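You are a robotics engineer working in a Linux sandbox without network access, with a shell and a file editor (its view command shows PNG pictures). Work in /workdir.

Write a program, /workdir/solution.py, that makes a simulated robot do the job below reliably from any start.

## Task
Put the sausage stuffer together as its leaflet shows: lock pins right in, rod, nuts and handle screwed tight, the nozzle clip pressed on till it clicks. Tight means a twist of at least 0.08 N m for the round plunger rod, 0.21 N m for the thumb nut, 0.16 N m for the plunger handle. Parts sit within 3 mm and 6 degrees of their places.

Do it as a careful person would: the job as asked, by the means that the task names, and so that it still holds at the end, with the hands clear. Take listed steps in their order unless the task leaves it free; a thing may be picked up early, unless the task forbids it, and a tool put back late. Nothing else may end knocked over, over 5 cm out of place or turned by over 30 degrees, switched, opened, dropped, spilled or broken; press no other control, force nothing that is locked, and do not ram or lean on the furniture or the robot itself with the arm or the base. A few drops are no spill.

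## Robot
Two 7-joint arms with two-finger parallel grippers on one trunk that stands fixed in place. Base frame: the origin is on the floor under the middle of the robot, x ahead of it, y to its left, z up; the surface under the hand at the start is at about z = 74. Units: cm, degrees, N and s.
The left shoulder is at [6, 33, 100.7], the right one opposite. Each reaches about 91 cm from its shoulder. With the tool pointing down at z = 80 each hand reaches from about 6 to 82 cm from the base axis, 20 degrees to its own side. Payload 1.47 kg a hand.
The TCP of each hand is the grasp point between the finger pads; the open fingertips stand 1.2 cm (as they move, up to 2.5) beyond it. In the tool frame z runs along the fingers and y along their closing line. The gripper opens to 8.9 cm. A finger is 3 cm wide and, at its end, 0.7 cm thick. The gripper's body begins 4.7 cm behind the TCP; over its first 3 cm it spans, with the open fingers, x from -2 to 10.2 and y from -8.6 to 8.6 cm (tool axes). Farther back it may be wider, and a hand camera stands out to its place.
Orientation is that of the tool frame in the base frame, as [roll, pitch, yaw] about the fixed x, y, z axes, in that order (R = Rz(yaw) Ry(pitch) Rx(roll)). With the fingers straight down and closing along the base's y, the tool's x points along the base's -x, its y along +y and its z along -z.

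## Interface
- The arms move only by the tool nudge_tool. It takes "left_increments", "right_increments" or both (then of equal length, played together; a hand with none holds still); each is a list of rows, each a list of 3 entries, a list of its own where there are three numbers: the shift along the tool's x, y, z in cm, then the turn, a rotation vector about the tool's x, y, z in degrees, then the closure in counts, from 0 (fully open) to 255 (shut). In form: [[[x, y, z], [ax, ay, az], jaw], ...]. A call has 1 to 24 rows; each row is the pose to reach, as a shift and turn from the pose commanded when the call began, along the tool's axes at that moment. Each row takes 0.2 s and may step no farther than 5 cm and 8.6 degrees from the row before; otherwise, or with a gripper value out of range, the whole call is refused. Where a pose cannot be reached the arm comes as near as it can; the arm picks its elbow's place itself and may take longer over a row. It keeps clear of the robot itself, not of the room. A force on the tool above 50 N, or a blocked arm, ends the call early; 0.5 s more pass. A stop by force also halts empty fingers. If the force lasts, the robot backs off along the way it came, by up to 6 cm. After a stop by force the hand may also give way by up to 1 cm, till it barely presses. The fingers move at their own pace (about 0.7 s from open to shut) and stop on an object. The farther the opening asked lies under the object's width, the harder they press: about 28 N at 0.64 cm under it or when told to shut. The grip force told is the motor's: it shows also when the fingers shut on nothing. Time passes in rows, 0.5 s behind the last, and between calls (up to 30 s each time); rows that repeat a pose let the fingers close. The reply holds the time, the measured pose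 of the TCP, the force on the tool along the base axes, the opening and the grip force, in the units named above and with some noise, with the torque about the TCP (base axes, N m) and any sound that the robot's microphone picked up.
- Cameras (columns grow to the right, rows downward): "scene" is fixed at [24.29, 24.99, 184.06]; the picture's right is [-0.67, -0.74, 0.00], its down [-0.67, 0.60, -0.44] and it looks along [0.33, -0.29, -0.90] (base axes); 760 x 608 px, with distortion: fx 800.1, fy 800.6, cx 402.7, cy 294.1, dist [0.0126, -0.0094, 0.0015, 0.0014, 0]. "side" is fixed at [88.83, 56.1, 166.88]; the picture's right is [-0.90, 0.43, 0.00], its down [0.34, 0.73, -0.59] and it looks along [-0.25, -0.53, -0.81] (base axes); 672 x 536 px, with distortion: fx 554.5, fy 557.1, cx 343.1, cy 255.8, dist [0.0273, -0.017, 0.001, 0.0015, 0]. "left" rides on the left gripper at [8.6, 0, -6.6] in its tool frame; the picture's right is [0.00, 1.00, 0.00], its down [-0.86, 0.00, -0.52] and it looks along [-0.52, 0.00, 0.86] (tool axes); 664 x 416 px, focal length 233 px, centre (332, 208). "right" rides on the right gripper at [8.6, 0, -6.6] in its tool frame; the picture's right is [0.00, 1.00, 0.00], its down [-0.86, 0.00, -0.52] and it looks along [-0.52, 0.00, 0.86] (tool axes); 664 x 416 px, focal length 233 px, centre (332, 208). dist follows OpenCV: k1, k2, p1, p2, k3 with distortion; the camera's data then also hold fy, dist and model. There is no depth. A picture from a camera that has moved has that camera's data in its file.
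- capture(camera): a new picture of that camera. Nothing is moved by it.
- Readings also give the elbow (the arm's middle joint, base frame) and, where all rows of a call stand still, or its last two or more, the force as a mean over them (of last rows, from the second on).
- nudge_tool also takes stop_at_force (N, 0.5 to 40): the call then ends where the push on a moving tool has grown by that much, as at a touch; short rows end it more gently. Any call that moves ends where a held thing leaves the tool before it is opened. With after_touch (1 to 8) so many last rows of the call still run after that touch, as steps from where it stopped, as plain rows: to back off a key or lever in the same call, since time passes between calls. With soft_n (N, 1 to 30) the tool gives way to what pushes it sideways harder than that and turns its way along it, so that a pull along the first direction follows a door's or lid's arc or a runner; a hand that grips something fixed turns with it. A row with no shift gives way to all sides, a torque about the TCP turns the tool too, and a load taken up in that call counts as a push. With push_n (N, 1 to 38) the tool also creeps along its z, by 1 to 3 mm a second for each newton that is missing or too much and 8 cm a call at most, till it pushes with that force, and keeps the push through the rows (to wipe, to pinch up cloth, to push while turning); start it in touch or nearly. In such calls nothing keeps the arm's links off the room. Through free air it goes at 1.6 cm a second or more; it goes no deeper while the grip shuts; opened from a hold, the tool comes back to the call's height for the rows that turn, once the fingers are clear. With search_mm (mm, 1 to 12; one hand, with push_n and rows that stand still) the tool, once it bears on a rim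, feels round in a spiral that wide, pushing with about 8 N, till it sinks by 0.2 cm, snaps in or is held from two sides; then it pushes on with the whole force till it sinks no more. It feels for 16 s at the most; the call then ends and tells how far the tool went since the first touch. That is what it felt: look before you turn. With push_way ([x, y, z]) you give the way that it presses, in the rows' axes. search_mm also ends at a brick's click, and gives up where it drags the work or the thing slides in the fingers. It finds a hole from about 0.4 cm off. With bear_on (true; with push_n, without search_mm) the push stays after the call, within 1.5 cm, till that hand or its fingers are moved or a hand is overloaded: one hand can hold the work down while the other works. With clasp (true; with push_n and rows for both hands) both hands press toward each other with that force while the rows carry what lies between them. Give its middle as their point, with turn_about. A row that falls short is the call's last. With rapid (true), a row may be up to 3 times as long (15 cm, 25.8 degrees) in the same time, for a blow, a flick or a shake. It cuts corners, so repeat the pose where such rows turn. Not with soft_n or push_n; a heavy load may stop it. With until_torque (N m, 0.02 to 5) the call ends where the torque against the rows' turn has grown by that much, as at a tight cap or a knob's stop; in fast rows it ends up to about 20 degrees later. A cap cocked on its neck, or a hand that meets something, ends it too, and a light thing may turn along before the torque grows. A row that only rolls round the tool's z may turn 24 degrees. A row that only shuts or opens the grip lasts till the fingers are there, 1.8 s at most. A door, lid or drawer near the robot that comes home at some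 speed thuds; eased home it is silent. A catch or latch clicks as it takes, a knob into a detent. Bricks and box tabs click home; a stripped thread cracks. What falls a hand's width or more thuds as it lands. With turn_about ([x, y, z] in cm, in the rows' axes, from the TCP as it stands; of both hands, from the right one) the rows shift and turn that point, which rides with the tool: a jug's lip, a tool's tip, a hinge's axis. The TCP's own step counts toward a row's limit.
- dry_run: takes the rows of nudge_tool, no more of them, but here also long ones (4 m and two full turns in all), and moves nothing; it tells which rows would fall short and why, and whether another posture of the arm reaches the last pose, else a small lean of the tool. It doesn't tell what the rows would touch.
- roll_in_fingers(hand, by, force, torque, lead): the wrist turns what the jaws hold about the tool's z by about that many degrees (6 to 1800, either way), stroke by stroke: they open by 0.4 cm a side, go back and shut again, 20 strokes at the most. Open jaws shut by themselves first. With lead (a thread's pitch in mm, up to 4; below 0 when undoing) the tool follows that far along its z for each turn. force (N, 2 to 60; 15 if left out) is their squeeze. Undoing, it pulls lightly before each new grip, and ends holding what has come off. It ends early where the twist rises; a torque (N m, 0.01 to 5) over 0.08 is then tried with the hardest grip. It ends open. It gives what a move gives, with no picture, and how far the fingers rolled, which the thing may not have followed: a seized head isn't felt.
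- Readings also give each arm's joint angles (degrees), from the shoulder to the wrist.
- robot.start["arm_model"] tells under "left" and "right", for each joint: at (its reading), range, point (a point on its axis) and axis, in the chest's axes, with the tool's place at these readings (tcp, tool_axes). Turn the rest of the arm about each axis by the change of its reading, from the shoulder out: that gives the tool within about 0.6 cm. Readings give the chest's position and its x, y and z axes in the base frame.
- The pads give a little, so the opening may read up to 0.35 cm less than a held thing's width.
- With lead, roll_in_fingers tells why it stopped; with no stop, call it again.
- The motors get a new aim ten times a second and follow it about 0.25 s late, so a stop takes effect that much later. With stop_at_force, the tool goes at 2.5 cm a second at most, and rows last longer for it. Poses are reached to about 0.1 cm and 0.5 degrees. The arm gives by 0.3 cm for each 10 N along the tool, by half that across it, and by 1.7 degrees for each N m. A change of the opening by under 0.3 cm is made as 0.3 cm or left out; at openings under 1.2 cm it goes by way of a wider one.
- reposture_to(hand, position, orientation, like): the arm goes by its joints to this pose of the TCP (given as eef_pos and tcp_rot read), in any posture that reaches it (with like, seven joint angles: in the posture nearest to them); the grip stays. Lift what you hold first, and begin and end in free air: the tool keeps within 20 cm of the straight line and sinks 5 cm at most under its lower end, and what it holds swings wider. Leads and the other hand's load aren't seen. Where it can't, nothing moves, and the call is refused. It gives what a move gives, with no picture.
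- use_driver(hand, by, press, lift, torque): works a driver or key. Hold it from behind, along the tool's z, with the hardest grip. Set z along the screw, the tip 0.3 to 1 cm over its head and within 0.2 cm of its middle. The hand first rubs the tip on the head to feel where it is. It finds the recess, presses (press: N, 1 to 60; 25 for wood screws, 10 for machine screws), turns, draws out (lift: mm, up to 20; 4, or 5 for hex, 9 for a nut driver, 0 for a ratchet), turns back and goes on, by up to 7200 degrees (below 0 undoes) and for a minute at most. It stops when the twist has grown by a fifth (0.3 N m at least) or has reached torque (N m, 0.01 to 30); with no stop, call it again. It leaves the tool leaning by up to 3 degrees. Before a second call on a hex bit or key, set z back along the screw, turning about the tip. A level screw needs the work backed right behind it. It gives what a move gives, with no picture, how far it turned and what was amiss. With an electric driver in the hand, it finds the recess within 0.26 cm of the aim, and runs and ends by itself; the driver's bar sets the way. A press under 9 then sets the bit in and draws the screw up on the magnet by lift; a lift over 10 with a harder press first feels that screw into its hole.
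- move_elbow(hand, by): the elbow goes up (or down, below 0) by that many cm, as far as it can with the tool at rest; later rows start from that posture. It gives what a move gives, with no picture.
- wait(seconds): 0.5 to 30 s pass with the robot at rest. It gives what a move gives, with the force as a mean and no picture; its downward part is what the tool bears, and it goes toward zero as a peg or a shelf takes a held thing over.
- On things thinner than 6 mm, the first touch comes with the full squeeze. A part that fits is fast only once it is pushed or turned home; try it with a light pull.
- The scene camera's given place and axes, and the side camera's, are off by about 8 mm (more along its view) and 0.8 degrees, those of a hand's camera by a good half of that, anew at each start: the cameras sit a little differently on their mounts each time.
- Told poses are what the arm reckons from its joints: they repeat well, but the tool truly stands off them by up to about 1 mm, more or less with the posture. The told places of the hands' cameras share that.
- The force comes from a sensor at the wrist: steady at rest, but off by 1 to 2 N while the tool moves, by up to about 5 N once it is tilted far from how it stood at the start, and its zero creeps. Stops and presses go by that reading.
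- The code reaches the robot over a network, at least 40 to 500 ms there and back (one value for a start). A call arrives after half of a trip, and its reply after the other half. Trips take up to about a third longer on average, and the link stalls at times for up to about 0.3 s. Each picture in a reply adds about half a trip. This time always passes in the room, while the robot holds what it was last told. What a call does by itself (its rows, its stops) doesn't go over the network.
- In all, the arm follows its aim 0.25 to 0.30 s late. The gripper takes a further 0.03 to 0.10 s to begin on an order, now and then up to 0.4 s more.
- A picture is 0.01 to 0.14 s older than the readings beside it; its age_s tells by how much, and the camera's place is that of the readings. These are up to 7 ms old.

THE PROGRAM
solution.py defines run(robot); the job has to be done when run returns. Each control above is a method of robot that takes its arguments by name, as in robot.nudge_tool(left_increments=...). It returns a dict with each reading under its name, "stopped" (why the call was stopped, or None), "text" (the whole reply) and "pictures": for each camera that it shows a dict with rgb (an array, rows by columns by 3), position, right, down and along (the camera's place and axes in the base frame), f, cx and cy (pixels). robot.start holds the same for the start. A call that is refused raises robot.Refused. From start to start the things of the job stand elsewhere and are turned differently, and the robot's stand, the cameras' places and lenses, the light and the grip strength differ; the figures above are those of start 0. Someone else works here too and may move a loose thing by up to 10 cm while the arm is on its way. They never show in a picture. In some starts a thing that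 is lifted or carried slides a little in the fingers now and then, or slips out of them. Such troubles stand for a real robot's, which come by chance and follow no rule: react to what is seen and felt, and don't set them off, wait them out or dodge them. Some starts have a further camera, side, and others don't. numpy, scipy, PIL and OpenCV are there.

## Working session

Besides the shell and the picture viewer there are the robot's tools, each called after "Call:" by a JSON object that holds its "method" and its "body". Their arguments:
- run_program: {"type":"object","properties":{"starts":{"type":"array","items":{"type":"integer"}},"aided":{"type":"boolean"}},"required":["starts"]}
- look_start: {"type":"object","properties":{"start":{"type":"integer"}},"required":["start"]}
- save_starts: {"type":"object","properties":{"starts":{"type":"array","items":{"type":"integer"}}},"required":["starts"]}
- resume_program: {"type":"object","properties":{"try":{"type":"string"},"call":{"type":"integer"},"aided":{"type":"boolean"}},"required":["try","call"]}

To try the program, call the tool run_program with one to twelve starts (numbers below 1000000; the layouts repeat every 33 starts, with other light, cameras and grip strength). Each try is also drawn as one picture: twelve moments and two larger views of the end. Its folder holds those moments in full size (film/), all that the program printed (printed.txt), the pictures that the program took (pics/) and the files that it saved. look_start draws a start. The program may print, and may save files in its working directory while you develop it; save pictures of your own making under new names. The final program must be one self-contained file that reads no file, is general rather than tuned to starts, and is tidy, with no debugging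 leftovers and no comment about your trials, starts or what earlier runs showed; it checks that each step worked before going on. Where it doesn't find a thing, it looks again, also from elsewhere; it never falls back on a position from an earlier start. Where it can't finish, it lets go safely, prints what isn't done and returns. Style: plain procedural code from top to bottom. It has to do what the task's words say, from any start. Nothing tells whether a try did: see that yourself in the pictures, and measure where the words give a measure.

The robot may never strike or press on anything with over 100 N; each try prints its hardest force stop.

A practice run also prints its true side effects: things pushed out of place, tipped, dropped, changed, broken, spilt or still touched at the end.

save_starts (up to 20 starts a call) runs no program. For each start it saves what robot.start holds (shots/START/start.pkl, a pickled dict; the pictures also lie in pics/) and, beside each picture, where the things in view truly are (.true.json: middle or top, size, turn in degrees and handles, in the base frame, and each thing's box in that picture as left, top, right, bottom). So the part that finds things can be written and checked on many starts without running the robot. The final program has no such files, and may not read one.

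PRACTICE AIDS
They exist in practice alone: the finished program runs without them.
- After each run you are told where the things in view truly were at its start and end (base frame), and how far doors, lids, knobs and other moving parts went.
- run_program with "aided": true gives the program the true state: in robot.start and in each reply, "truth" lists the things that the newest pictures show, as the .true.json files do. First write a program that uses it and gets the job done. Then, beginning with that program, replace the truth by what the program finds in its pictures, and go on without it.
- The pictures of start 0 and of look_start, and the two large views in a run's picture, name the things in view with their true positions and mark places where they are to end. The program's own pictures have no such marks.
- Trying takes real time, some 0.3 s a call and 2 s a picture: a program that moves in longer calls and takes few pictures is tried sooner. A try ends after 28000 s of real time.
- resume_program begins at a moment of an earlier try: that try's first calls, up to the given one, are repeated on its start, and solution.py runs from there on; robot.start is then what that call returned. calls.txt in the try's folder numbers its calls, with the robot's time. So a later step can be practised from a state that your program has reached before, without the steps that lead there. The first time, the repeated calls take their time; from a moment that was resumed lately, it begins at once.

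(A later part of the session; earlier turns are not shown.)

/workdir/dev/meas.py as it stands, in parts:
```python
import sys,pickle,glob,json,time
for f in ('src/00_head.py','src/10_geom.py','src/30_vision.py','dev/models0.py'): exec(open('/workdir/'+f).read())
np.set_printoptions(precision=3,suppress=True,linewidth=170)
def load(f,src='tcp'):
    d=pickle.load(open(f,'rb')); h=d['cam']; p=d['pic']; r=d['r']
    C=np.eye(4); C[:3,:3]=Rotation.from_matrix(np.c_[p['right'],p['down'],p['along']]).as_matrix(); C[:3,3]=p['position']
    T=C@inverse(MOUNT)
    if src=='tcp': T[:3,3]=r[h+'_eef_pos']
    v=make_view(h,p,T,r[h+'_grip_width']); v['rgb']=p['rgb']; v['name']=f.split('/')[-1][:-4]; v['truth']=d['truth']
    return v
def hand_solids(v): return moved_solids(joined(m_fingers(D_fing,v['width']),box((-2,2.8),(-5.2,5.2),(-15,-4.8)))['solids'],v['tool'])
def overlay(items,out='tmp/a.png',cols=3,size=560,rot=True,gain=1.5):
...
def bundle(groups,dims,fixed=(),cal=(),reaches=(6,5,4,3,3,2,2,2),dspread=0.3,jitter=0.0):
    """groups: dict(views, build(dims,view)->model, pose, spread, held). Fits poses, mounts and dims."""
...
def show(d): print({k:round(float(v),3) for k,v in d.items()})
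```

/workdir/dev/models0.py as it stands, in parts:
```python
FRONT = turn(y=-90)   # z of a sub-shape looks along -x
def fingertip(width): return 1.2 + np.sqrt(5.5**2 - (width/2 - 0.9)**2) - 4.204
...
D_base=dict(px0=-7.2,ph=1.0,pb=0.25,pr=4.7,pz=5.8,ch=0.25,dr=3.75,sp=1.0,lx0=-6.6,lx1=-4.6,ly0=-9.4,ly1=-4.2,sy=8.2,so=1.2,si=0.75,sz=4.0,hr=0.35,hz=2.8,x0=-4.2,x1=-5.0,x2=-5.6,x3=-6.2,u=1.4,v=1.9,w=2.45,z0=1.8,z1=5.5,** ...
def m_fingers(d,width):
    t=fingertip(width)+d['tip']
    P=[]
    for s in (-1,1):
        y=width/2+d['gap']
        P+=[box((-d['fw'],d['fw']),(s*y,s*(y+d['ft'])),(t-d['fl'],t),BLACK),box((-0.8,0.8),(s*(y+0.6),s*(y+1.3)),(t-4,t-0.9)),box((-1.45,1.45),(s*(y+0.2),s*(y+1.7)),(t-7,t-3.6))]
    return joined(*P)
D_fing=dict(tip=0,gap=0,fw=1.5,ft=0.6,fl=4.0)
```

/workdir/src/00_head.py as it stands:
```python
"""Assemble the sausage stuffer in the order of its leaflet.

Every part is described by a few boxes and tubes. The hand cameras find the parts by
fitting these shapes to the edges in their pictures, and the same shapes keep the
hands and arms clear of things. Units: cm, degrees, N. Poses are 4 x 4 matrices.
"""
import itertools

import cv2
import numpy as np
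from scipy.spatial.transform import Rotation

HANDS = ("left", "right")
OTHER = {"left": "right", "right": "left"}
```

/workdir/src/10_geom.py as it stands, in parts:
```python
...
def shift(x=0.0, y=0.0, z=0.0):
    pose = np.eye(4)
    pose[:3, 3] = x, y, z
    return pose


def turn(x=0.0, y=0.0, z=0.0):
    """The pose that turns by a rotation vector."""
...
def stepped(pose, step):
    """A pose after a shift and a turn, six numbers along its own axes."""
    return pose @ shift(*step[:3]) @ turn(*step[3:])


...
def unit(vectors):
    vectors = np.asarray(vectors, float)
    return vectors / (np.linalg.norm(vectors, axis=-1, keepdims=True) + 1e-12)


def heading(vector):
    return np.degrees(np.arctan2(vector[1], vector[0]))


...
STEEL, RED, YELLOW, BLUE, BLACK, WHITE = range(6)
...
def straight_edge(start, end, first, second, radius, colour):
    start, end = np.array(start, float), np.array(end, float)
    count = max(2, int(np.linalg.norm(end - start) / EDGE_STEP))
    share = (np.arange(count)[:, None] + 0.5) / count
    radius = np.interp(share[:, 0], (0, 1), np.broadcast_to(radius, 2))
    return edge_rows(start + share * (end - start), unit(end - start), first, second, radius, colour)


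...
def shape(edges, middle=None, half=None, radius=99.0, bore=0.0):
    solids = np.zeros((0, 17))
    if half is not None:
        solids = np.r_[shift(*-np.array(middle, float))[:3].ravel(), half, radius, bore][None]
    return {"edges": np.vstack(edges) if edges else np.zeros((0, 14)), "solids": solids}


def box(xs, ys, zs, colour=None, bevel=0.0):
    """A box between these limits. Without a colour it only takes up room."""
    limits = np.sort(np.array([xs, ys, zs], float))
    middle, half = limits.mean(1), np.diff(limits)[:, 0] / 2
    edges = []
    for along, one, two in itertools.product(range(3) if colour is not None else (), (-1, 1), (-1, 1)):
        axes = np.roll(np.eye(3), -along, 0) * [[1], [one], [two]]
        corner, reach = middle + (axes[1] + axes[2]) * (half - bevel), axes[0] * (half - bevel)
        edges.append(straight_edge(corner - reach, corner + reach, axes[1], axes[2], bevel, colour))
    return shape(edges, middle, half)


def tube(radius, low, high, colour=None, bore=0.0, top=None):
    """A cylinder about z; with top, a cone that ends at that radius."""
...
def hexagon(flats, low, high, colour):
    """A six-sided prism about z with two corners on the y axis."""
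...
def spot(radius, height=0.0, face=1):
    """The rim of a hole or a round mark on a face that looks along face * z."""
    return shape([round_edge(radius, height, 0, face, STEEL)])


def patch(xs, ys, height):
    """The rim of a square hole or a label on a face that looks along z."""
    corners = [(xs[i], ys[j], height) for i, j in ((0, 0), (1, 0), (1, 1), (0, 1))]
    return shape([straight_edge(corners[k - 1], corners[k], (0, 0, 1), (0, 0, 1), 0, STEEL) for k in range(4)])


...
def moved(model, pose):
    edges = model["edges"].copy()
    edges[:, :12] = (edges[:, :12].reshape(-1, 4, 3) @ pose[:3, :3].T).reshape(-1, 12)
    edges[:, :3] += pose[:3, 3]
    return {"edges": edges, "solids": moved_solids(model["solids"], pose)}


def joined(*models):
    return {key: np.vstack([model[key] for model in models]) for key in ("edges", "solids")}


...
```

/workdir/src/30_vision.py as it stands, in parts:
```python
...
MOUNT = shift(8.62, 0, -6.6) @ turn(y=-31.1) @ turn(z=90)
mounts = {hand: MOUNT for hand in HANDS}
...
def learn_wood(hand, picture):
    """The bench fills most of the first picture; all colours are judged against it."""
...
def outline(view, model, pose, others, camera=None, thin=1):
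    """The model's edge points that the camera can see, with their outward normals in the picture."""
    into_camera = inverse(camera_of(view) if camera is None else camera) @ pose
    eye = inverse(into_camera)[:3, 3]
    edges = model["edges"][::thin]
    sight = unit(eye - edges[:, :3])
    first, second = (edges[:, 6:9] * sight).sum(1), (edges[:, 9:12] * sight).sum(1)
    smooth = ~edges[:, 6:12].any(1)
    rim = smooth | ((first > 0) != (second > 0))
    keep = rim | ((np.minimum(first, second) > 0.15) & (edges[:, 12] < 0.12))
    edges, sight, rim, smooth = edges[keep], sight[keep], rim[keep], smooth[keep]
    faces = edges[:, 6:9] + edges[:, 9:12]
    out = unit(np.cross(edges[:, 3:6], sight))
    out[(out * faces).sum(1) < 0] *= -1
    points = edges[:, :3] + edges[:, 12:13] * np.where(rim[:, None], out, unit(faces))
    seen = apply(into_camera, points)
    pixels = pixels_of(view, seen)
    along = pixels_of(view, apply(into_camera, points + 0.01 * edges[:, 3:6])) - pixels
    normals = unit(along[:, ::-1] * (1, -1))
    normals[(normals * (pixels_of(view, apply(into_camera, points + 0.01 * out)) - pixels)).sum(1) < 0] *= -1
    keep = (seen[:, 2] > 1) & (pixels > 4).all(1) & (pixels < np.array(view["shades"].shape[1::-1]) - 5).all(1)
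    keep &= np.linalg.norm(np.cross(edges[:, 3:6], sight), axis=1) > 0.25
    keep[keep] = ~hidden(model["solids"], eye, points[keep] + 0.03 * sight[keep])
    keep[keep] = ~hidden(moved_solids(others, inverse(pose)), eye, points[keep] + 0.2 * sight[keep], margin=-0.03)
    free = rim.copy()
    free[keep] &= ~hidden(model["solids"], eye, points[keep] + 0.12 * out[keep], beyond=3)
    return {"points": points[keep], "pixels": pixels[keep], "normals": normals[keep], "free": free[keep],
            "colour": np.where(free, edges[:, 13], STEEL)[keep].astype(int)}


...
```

View /workdir/tmp/a.png

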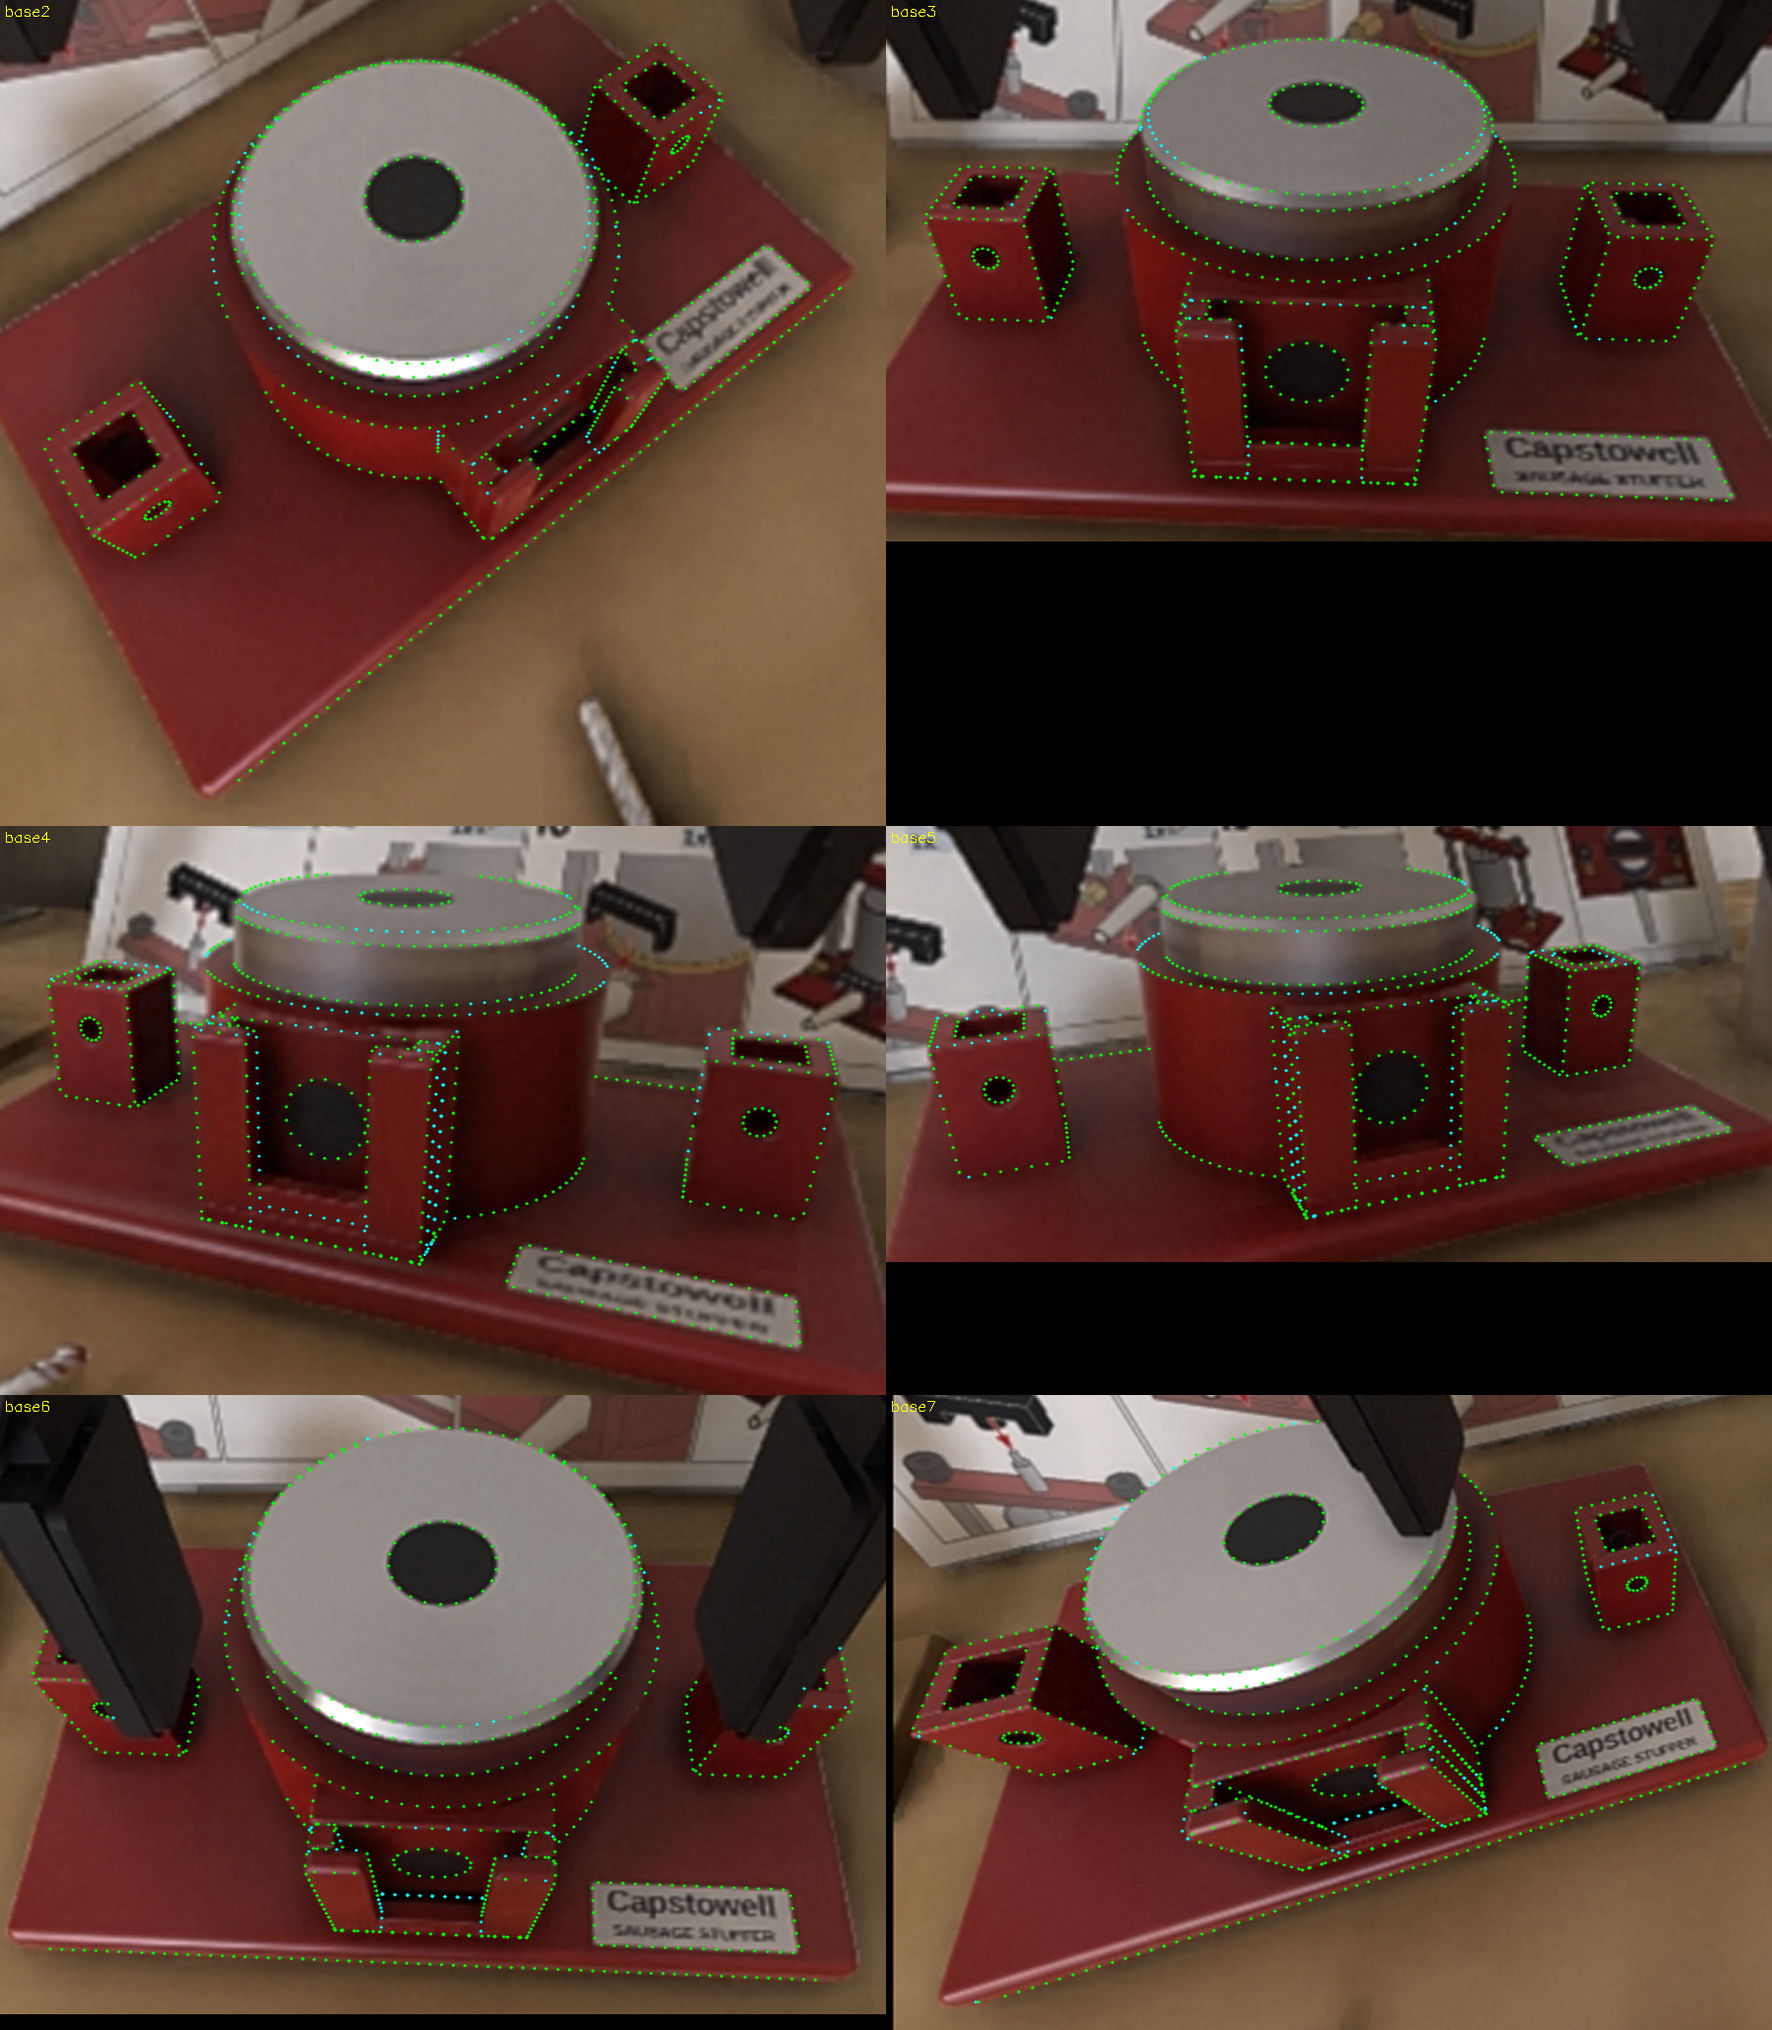

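```bash
cd /workdir; python3 - <<'E'
import re
s=open('src/10_geom.py').read()
s=s.replace("    return shape(edges, middle, half)\n","    return shape(edges, middle, half - 0.3 * bevel)\n")
open('src/10_geom.py','w').write(s)
s=open('src/30_vision.py').read()
s=s.replace("""    points = edges[:, :3] + edges[:, 12:13] * np.where(rim[:, None], out, unit(faces))
""","""    square = np.cross(edges[:, 3:6], np.cross(eye - edges[:, :3], edges[:, 3:6]))
    lean = np.minimum(edges[:, 12:13] / np.linalg.norm(square, axis=1, keepdims=True), 0.99)
    out = np.sqrt(1 - lean ** 2) * out + lean * unit(square)
    points = edges[:, :3] + edges[:, 12:13] * np.where(rim[:, None], out, unit(faces))
""")
open('src/30_vision.py','w').write(s)
E
cat >> dev/models0.py <<'E'
D_base.update({'px0': -6.6, 'ph': 1.4, 'pb': 0.3, 'pr': 4.684, 'pz': 5.984, 'ch': 0.232, 'dr': 3.796, 'sp': 1.071, 'lx0': -6.101, 'lx1': -4.458, 'ly0': -9.104, 'ly1': -4.076, 'sy': 8.184, 'so': 1.2, 'si': 0.725, 'sz': 4.769, 'hr': 0.312, 'hz': 3.572, 'x0': -4.003, 'x1': -5.005, 'x2': -5.522, 'x3': -5.998, 'u': 1.244, 'v': 1.899, 'w': 2.383, 'z0': 1.8, 'z1': 5.689, 'or': 0.863, 'oz': 3.783})
D=dict(D_base); D.update(D_fing)
D.update(pin_f=1.6,pin_h=2.2,pin_r=.25,pin_l=4.7,nut_r=1.47,nut_h=1.8,nut_b=.42,
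 cl_l=2.95,cl_w=.7,cl_t=1.2,cl_g=.45,cl_h=2.8,cl_b=.1,
 h_l=4.8,h_w=1.1,h_z=1.6,h_t=3.2,h_b=.45,h_f=1.8,h_fb=.4,h_r=1.1,h_o=.32,
 n_R=1.8,n_t=.4,n_r0=1.15,n_r1=.75,n_l=9.2,n_b=.55,
 p_R=3.95,p_z1=1.0,p_r=3.3,p_z2=2.0,p_h=1.2,p_z3=3.4,p_s=.3,p_z4=4.6,
 g_R=4.7,g_r=4.05,g_h=.6,s_R=4.0,s_r=3.35,s_h=.8,b_R=4.35,b_r=4.05,b_h=10.0,
 x_l=9.8,x_w=1.6,x_h=1.4,x_e=8.2,x_r=.48,x_c=.8,x_b=.05,
 k_l=7.4,k_w=3.0,k_h=.8,k_o=1.35,k_i=.85,k_z=3.8,k_p=5.0,po_w=.7,po_z=16.4,po_t=19.1,po_s=.4,r_r=.7,r_z=11.5,r_t=12.7,r_s=.3)
ALONG=turn(y=90)
def m_pin(d): return moved(joined(hexagon(d['pin_f'],0,d['pin_h'],YELLOW),tube(d['pin_r'],d['pin_h'],d['pin_l'],STEEL)),ALONG)
def m_nut(d): return joined(tube(d['nut_r'],0,d['nut_h'],BLACK),spot(d['nut_b'],d['nut_h']))
def m_clip(d):
    w=(-d['cl_w'],d['cl_w'])
    return joined(box(w,(-d['cl_l'],d['cl_l']),(0,d['cl_t']),BLACK,d['cl_b']),*[box(w,(s*d['cl_l'],s*(d['cl_l']-d['cl_g'])),(d['cl_t']-d['cl_h'],0),BLACK,d['cl_b']) for s in (-1,1)])
def m_handle(d):
    w=(-d['h_w'],d['h_w'])
    return joined(box(w,(-d['h_l'],d['h_l']),(d['h_z'],d['h_t']),BLACK,d['h_b']),tube(d['h_r'],0,d['h_z'],BLACK),spot(d['h_o'],0,-1),*[box(w,(s*d['h_l'],s*(d['h_l']-d['h_f'])),(0,d['h_z']),BLACK,d['h_fb']) for s in (-1,1)])
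def m_nozzle(d): return moved(joined(tube(d['n_R'],0,d['n_t'],WHITE),tube(d['n_r0'],d['n_t'],d['n_l'],WHITE,top=d['n_r1']),spot(d['n_b'],d['n_l'])),FRONT)
def m_piston(d): return joined(tube(d['p_R'],0,d['p_z1'],WHITE),tube(d['p_r'],d['p_z1'],d['p_z2'],WHITE),tube(d['p_h'],d['p_z2'],d['p_z3'],WHITE),tube(d['p_s'],d['p_z3'],d['p_z4'],STEEL))
def m_gasket(d): return tube(d['g_R'],0,d['g_h'],YELLOW,d['g_r'])
def m_seal(d): return tube(d['s_R'],0,d['s_h'],BLUE,d['s_r'])
def m_barrel(d): return tube(d['b_R'],0,d['b_h'],STEEL,d['b_r'])
def m_bar(d): return joined(box((-d['x_w'],d['x_w']),(-d['x_l'],d['x_l']),(0,d['x_h']),RED,d['x_b']),spot(d['x_c'],d['x_h']),*[moved(spot(d['x_r'],d['x_h']),shift(0,s*d['x_e'])) for s in (-1,1)])
def m_post(d): w=(-d['po_w'],d['po_w']); return joined(box(w,w,(0,d['po_z']),STEEL),tube(d['po_s'],d['po_z'],d['po_t'],STEEL))
def m_rod(d): return joined(tube(d['r_r'],0,d['r_z'],STEEL),tube(d['r_s'],d['r_z'],d['r_t'],STEEL))
def m_rack(d):
    o=(-d['k_o'],d['k_o']); i=(-d['k_i'],d['k_i'])
    cup=joined(box(o,o,(d['k_h'],d['k_z']),STEEL),patch(i,i,d['k_z']))
    return joined(box((-d['k_w'],d['k_w']),(-d['k_l'],d['k_l']),(0,d['k_h']),STEEL),*[moved(cup,shift(0,s*d['k_p'])) for s in (-1,0,1)],*[moved(m_post(d),shift(0,s*d['k_p'],.8)) for s in (-1,1)],moved(m_rod(d),shift(0,0,.8)))
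E
cat > dev/meas2.py <<'E'
exec(open('/workdir/dev/meas.py').read())
s=pickle.load(open('shots/2/start.pkl','rb'))
for h in HANDS: learn_wood(h,s['pictures'][h])
R='runs/004_start2/'
LD=lambda pat:[load(f,sys.argv[1]) for f in sorted(glob.glob(R+pat+'.pkl'))]
mounts['left']=stepped(MOUNT,[0.189,0.12,-0.315,0.117,0.052,-0.207])
def G(name,pat,b,pose,pre,sp=(1,1,0,0,0,3),**k):
    return dict(name=name,views=LD(pat),build=lambda d,v:b(d),keys=[k for k in D if k.startswith(pre)] if pre else list(D_base),pose=pose,spread=np.array(sp,float),**k)
LIE=turn(y=-90)  # z -> -x
gs=[G('base','base?',m_base,shift(70.06,8.04,74)@turn(z=-2.2),''),
 G('pin','pin?',m_pin,shift(55.1,17.8,74.8)@turn(z=8)@shift(-2.5),'pin_'),
 G('nut','nut?',m_nut,shift(52.3,4.6,74),'nut_',(1,1,0,0,0,0)),
 G('clip','clip?',m_clip,shift(45.2,29.6,74.7)@turn(z=22)@turn(y=90)@shift(0,0,.2),'cl_',(0,1,1,3,0,0)),
 G('handle','handle?',m_handle,shift(55.5,28.9,75.1)@turn(z=-92)@turn(y=90)@shift(0,0,-1.6),'h_',(0,1,1,3,0,0)),
 G('nozzle','nozzle?',m_nozzle,shift(50,39.4,76.8)@turn(z=-6)@shift(4.6),'n_',(1,1,.3,0,2,3)),
 G('rack','rack?',m_rack,shift(73.5,30.5,74),('k_','po_','r_'))]
gf=dict(name='fing',views=LD('jaw*')+LD('nut?'),build=lambda d,v:m_fingers(d,v['width']),keys=list(D_fing),pose=np.eye(4),spread=np.zeros(6),held=True,bare=True)
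allk=list(D)
bundle(gs[1:],D,fixed=allk,reaches=(8,6,5,4))
j=bundle(gs+[gf],D,fixed=['fl'],cal=['left'],reaches=(6,5,4,3,3,2,2,2),jitter=0.05)
gr=[G('gasket','gasket?',m_gasket,shift(52.6,-13.8,75.2),'g_',(1,1,.05,0,0,0)),G('seal','seal?',m_seal,shift(51.8,-25.2,75.2),'s_',(1,1,.05,0,0,0)),
 G('bar','bar?',m_bar,shift(40.7,-15.3,74)@turn(z=-17),'x_'),G('piston','piston?',m_piston,shift(69.4,-31,74),'p_',(1,1,0,0,0,0)),G('barrel','barrel?',m_barrel,shift(69.4,-12.8,74),'b_',(1,1,0,0,0,0))]
gr[3]['views']+=LD('seal3'); gr[4]['views']+=LD('gasket3')
gf2=dict(gf,views=LD('gasket?')+LD('bar?'))
bundle(gr+[gf2],D,fixed=allk,cal=['right'],reaches=(12,10,8,6,5,4))
bundle(gr+[gf2],D,fixed=list(D_fing),cal=['right'],reaches=(6,5,4,3,3,2,2,2),jitter=0.05)
show(D)
for g in gs+gr: print(g['name'],g['pose'][:3,3],round(heading(g['pose'][:3,1])-90,2),round(g['pose'][2,0],3))
it=[]
for g,k in zip(gs[1:]+gr+[gf],(2,2,3,3,1,2,3,2,2,1,0)):
    pass
for g,k in list(zip(gs[1:]+gr,(2,2,3,3,1,2,3,3,1,0,1))):
    v=g['views'][k]; it.append((v,g['build'](D,v),g['pose'],hand_solids(v)))
v=gf['views'][-1]; it.append((v,m_fingers(D,v['width']),v['tool'],np.zeros((0,17))))
overlay(it,cols=4,size=420)
pickle.dump((D,mounts),open('tmp/D.pkl','wb'))
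E
time python3 dev/meas2.py cam | grep -v '^{' | head -9; python3 dev/meas2.py tcp
```

```text
n 6683 inl 0.587 rms 0.448
n 14062 inl 0.82 rms 0.203
mount left [ 0.262  0.122 -0.272  0.122 -0.106 -0.05 ]
jitter rms [0.011 0.021 0.01 ]
n 5907 inl 0.769 rms 0.371
mount right [ 0.416  0.525 -0.258  0.435 -0.103 -0.626]
n 5947 inl 0.855 rms 0.201
mount right [ 0.404  0.544 -0.276  0.573 -0.035 -0.589]
jitter rms [0.017 0.014 0.013]
n 6685 inl 0.591 rms 0.459
n 14071 inl 0.819 rms 0.203
mount left [ 0.262  0.113 -0.299  0.131 -0.105 -0.052]
jitter rms [0.009 0.015 0.011]
n 5904 inl 0.79 rms 0.37
mount right [ 0.391  0.518 -0.284  0.449  0.01  -0.657]
n 5944 inl 0.853 rms 0.201
mount right [ 0.384  0.532 -0.301  0.553  0.055 -0.632]
jitter rms [0.011 0.018 0.012]
{'px0': -6.547, 'ph': 1.52, 'pb': 0.672, 'pr': 4.687, 'pz': 5.982, 'ch': 0.236, 'dr': 3.794, 'sp': 1.069, 'lx0': -6.102, 'lx1': -4.462, 'ly0': -9.096, 'ly1': -4.074, 'sy': 8.179, 'so': 1.2, 'si': 0.726, 'sz': 4.765, 'hr': 0.312, 'hz': 3.571, 'x0': -3.988, 'x1': -4.999, 'x2': -5.518, 'x3': -5.995, 'u': 1.243, 'v': 1.898, 'w': 2.38, 'z0': 1.528, 'z1': 5.684, 'or': 0.864, 'oz': 3.776, 'tip': 0.116, 'gap': 0.023, 'fw': 1.462, 'ft': 0.777, 'fl': 4.0, 'pin_f': 1.627, 'pin_h': 2.001, 'pin_r': 0.164, 'pin_l': 4.918, 'nut_r': 1.464, 'nut_h': 1.745, 'nut_b': 0.413, 'cl_l': 2.923, 'cl_w': 0.587, 'cl_t': 1.323, 'cl_g': 0.459, 'cl_h': 2.679, 'cl_b': -0.046, 'h_l': 4.712, 'h_w': 0.995, 'h_z': 1.411, 'h_t': 3.114, 'h_b': 0.393, 'h_f': 1.808, 'h_fb': 0.478, 'h_r': 1.077, 'h_o': 0.316, 'n_R': 1.806, 'n_t': 0.415, 'n_r0': 1.177, 'n_r1': 0.833, 'n_l': 9.215, 'n_b': 0.645, 'p_R': 4.003, 'p_z1': 0.823, 'p_r': 3.28, 'p_z2': 1.783, 'p_h': 1.204, 'p_z3': 3.248, 'p_s': 0.213, 'p_z4': 4.577, 'g_R': 4.734, 'g_r': 4.093, 'g_h': 0.531, 's_R': 4.008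, 's_r': 3.335, 's_h': 0.753, 'b_R': 4.368, 'b_r': 4.08, 'b_h': 9.981, 'x_l': 9.856, 'x_w': 1.62, 'x_h': 1.359, 'x_e': 8.249, 'x_r': 0.499, 'x_c': 0.796, 'x_b': 0.074, 'k_l': 7.446, 'k_w': 3.43, 'k_h': 0.824, 'k_o': 1.371, 'k_i': 0.839, 'k_z': 3.981, 'k_p': 4.998, 'po_w': 0.685, 'po_z': 16.441, 'po_t': 19.012, 'po_s': 0.356, 'r_r': 0.715, 'r_z': 11.378, 'r_t': 12.68, 'r_s': 0.233}
base [70.058  8.048 74.   ] -2.42 -0.0
pin [52.599 17.462 74.8  ] 8.54 0.0
nut [52.223  4.592 74.   ] 0.0 0.0
clip [45.152 29.632 74.7  ] 21.62 -1.0
handle [55.475 30.443 75.1  ] -92.1 -1.0
nozzle [54.548 38.872 76.799] -6.11 -0.0
rack [73.431 30.531 74.   ] -0.13 0.0
gasket [ 52.587 -13.728  75.244] 0.0 0.0
seal [ 51.822 -25.222  75.227] 0.0 0.0
bar [ 40.758 -15.284  74.   ] -17.03 0.0
piston [ 69.482 -30.981  74.   ] 0.0 0.0
barrel [ 69.34  -12.772  74.   ] 0.0 0.0
real	0m20.379s
user	0m23.680s
sys	0m1.134s
```

View /workdir/tmp/a.png

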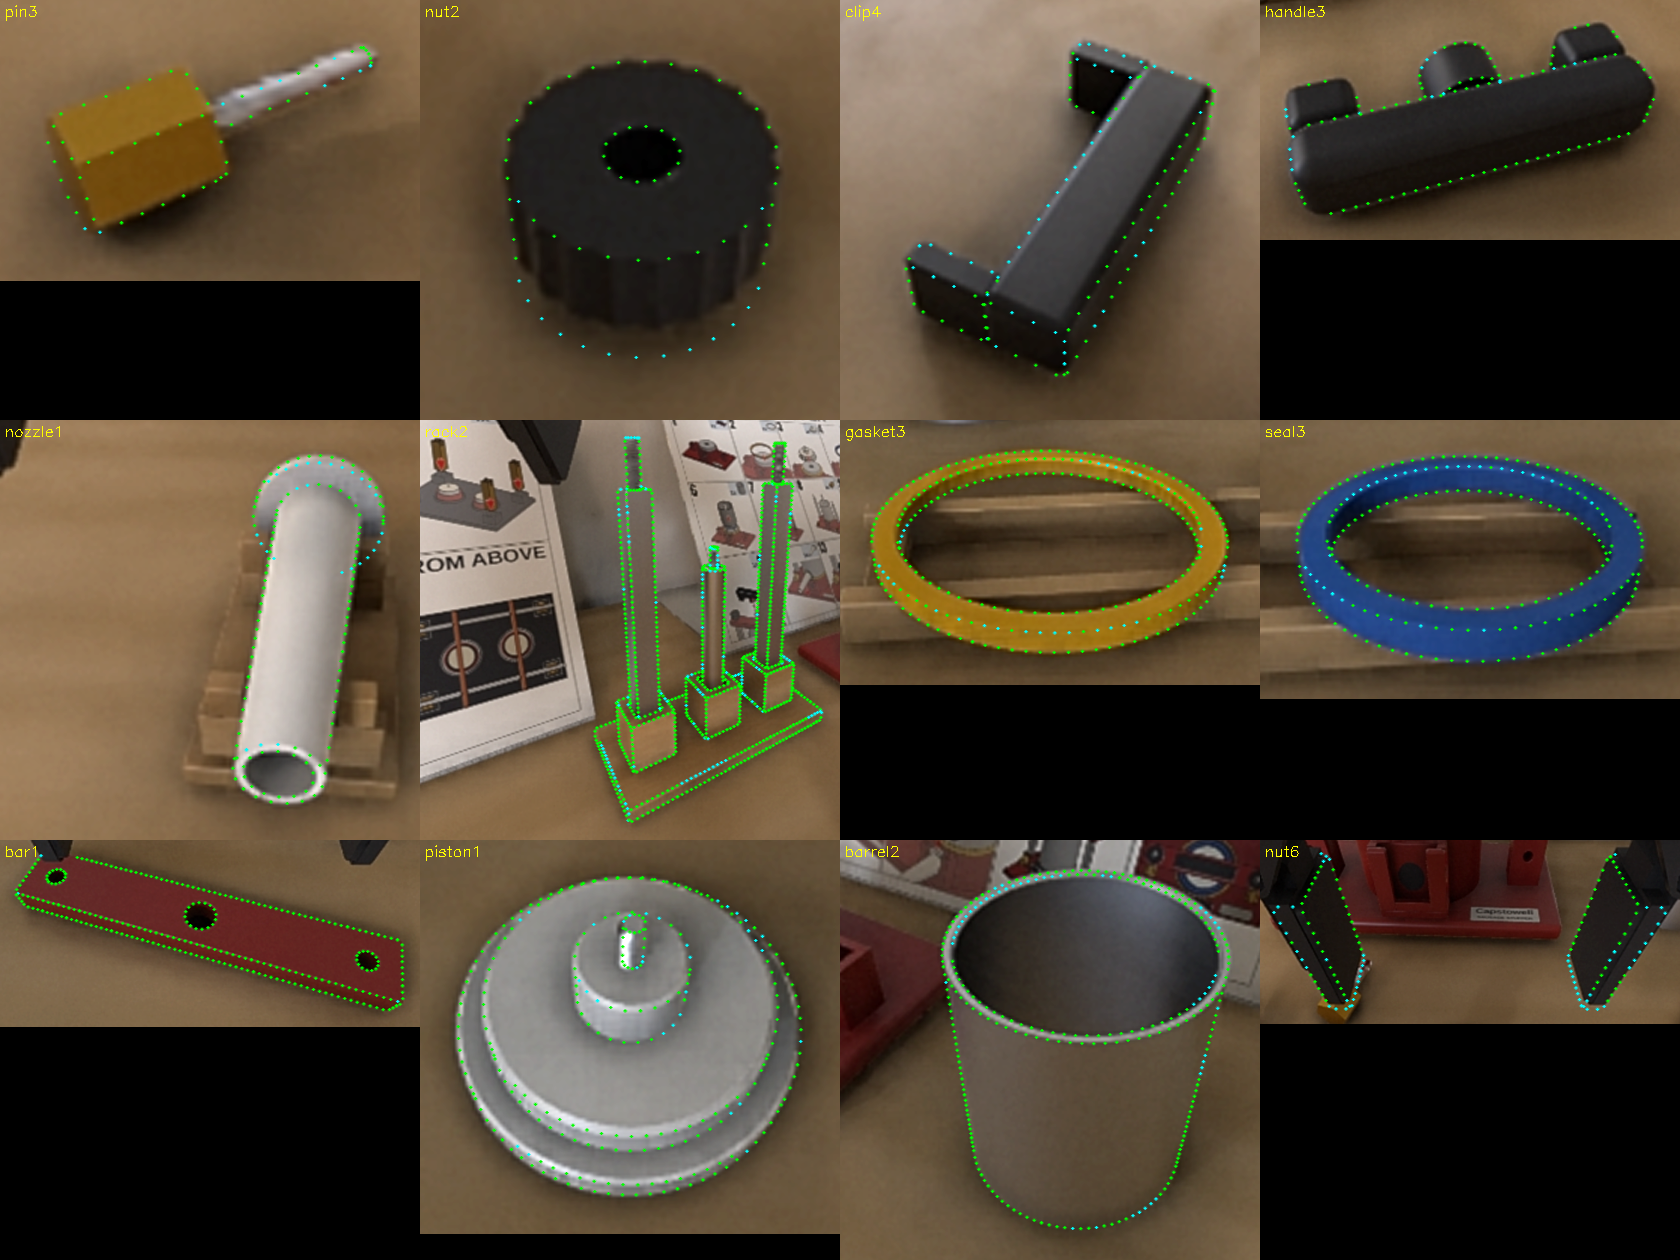

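```bash
cd /workdir; python3 - <<'E'
import pickle
D,m=pickle.load(open('tmp/D.pkl','rb'))
open('dev/models0.py','a').write("D.update(%r)\n"%{k:round(float(v),3) for k,v in D.items()}+'''
D.update(pb=0.3,pz0=0.1,pin_r=.25,pin_t=.15,pin_m=4.2,pin_l=5.0,pin_h=2.0,nut_z=.5,nut_c=.9,cl_b=.1,cl_w=.7,cl_t=1.2,cl_h=2.8,cl_v=.7,tip=0,gap=0,fw=1.5,ft=.55,f0=.65,fr=.3,p_s=.28,r_s=.28,h_w=1.1,h_v=1.1,h_t=3.2,h_z=1.5,h_l=4.8,p_c=.1)
D_base['pz0']=0; D_fing.update(f0=0,fr=0)
_mb=m_base
def m_base(d):
    m=_mb(d); a=box((d['px0'],d['px0']+13.2),(-10.8,10.8),(0,d['ph']),RED,d['pb']); n=len(a['edges'])
    return joined(box((d['px0'],-d['px0']),(-10.8,10.8),(d['pz0'],d['ph']),RED,d['pb']),{'edges':m['edges'][n:],'solids':m['solids'][1:]})
def m_pin(d): return moved(joined(hexagon(d['pin_f'],0,d['pin_h'],YELLOW),tube(d['pin_r'],d['pin_h'],d['pin_m'],STEEL),tube(d['pin_r'],d['pin_m'],d['pin_l'],STEEL,top=d['pin_t'])),ALONG)
def m_nut(d): return joined(tube(d['nut_r'],d['nut_z'],d['nut_h'],BLACK),tube(d['nut_c'],0,d['nut_z'],BLACK),spot(d['nut_b'],d['nut_h']))
def m_clip(d):
    return joined(box((-d['cl_w'],d['cl_w']),(-d['cl_l'],d['cl_l']),(0,d['cl_t']),BLACK,d['cl_b']),*[box((-d['cl_v'],d['cl_v']),(s*d['cl_l'],s*(d['cl_l']-d['cl_g'])),(d['cl_t']-d['cl_h'],0),BLACK,d['cl_b']) for s in (-1,1)])
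def m_handle(d):
    return joined(box((-d['h_w'],d['h_w']),(-d['h_l'],d['h_l']),(d['h_z'],d['h_t']),BLACK,d['h_b']),tube(d['h_r'],0,d['h_z'],BLACK),spot(d['h_o'],0,-1),*[box((-d['h_v'],d['h_v']),(s*d['h_l'],s*(d['h_l']-d['h_f'])),(0,d['h_z']),BLACK,d['h_fb']) for s in (-1,1)])
_mf=m_fingers
def m_pads(d,width):
    t=fingertip(width)+d['tip']; y=width/2+d['gap']; w=d['fw']; r=d['fr']; E=[]
    for s in (-1,1):
        E+=[straight_edge((-w,s*y,t-3.4),(-w,s*y,t-.4),(0,-s,0),(-1,0,0),0,BLACK),straight_edge((-1.1,s*y,t),(1.1,s*y,t),(0,-s,0),(0,0,1),0,BLACK),
            straight_edge((w-r,s*(y+.05),t-r),(w-r,s*(y+.45),t-r),(1,0,0),(0,0,1),r,BLACK)]
        if width>8: E+=[straight_edge((w,s*(y+d['f0']),t-3.4),(w,s*(y+d['ft']),t-.4),(0,s,0),(1,0,0),0,BLACK)]
    return shape(E)
''')
s=open('dev/meas2.py').read()
s=s.replace("m_fingers(d,v['width'])","m_pads(d,v['width'])").replace("m_fingers(D,v['width'])","m_pads(D,v['width'])").replace("LD('jaw*')+LD('nut?')","[v for v in LD('jaw*') if v['width']>2]*2+LD('nut?')")
s=s.replace("shift(0,0,.2),'cl_',(0,1,1,3,0,0)","shift(0,0,.2),'cl_',(.1,1,1,3,0,0)").replace("'h_',(0,1,1,3,0,0)","'h_',(.1,1,1,3,2,0)")
s=s.replace("(2,2,3,3,1,2,3,3,1,0,1))):","(2,2,3,3,1,2,3,3,1,0,1)))[:4]:").replace("overlay(it,cols=4,size=420)","v=gs[0]['views'][3]; it.append((v,m_base(D),gs[0]['pose'],hand_solids(v))); overlay(it,cols=3,size=480)")
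s=s.replace("fixed=['fl']","fixed=['fl','cl_b']")
open('dev/meas2.py','w').write(s)
E
python3 dev/meas2.py tcp | head -15
```

```text
n 6731 inl 0.719 rms 0.378
n 13482 inl 0.864 rms 0.195
mount left [ 0.272  0.12  -0.338  0.168 -0.143 -0.017]
jitter rms [0.009 0.015 0.012]
n 5417 inl 0.862 rms 0.329
mount right [ 0.36   0.508 -0.322  0.509  0.147 -0.615]
n 5429 inl 0.901 rms 0.198
mount right [ 0.367  0.521 -0.352  0.541  0.102 -0.635]
jitter rms [0.011 0.018 0.013]
{'px0': -6.597, 'ph': 1.501, 'pb': 0.554, 'pr': 4.693, 'pz': 5.986, 'ch': 0.23, 'dr': 3.798, 'sp': 1.071, 'lx0': -6.105, 'lx1': -4.461, 'ly0': -9.119, 'ly1': -4.083, 'sy': 8.193, 'so': 1.2, 'si': 0.727, 'sz': 4.766, 'hr': 0.312, 'hz': 3.572, 'x0': -3.993, 'x1': -5.009, 'x2': -5.526, 'x3': -6.001, 'u': 1.245, 'v': 1.898, 'w': 2.385, 'z0': 1.524, 'z1': 5.693, 'or': 0.864, 'oz': 3.784, 'tip': -0.197, 'gap': 0.014, 'fw': 1.426, 'ft': 0.811, 'fl': 4.0, 'pin_f': 1.636, 'pin_h': 2.003, 'pin_r': 0.172, 'pin_l': 4.983, 'nut_r': 1.467, 'nut_h': 1.742, 'nut_b': 0.415, 'cl_l': 2.959, 'cl_w': 0.6, 'cl_t': 1.413, 'cl_g': 0.505, 'cl_h': 2.744, 'cl_b': 0.1, 'h_l': 4.727, 'h_w': 1.005, 'h_z': 1.416, 'h_t': 3.123, 'h_b': 0.398, 'h_f': 1.814, 'h_fb': 0.477, 'h_r': 1.08, 'h_o': 0.315, 'n_R': 1.81, 'n_t': 0.417, 'n_r0': 1.18, 'n_r1': 0.835, 'n_l': 9.239, 'n_b': 0.648, 'p_R': 4.016, 'p_z1': 0.814, 'p_r': 3.29, 'p_z2': 1.777, 'p_h': 1.208, 'p_z3': 3.241, 'p_s': 0.212, 'p_z4': 4.577, 'g_R': 4.75, 'g_r': 4.106, 'g_h': 0.531, 's_R': 4.017, 's_r': 3.342, 's_h': 0.754, 'b_R': 4.376, 'b_r': 4.086, 'b_h': 9.993, 'x_l': 9.882, 'x_w': 1.624, 'x_h': 1.361, 'x_e': 8.27, 'x_r': 0.5, 'x_c': 0.798, 'x_b': 0.075, 'k_l': 7.45, 'k_w': 3.437, 'k_h': 0.82, 'k_o': 1.372, 'k_i': 0.841, 'k_z': 3.979, 'k_p': 5.0, 'po_w': 0.685, 'po_z': 16.447, 'po_t':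 19.014, 'po_s': 0.357, 'r_r': 0.714, 'r_z': 11.38, 'r_t': 12.684, 'r_s': 0.231, 'pz0': 0.244, 'pin_t': 0.094, 'pin_m': 4.436, 'nut_z': 0.552, 'nut_c': 0.942, 'cl_v': 0.715, 'f0': 0.971, 'fr': -0.165, 'h_v': 0.991, 'p_c': 0.1}
base [70.054  8.047 74.   ] -2.47 -0.0
pin [52.592 17.463 74.8  ] 8.4 0.0
nut [52.225  4.592 74.   ] 0.0 0.0
clip [45.119 29.602 74.712] 21.63 -1.0
handle [55.476 30.449 75.101] -92.15 -1.0
```

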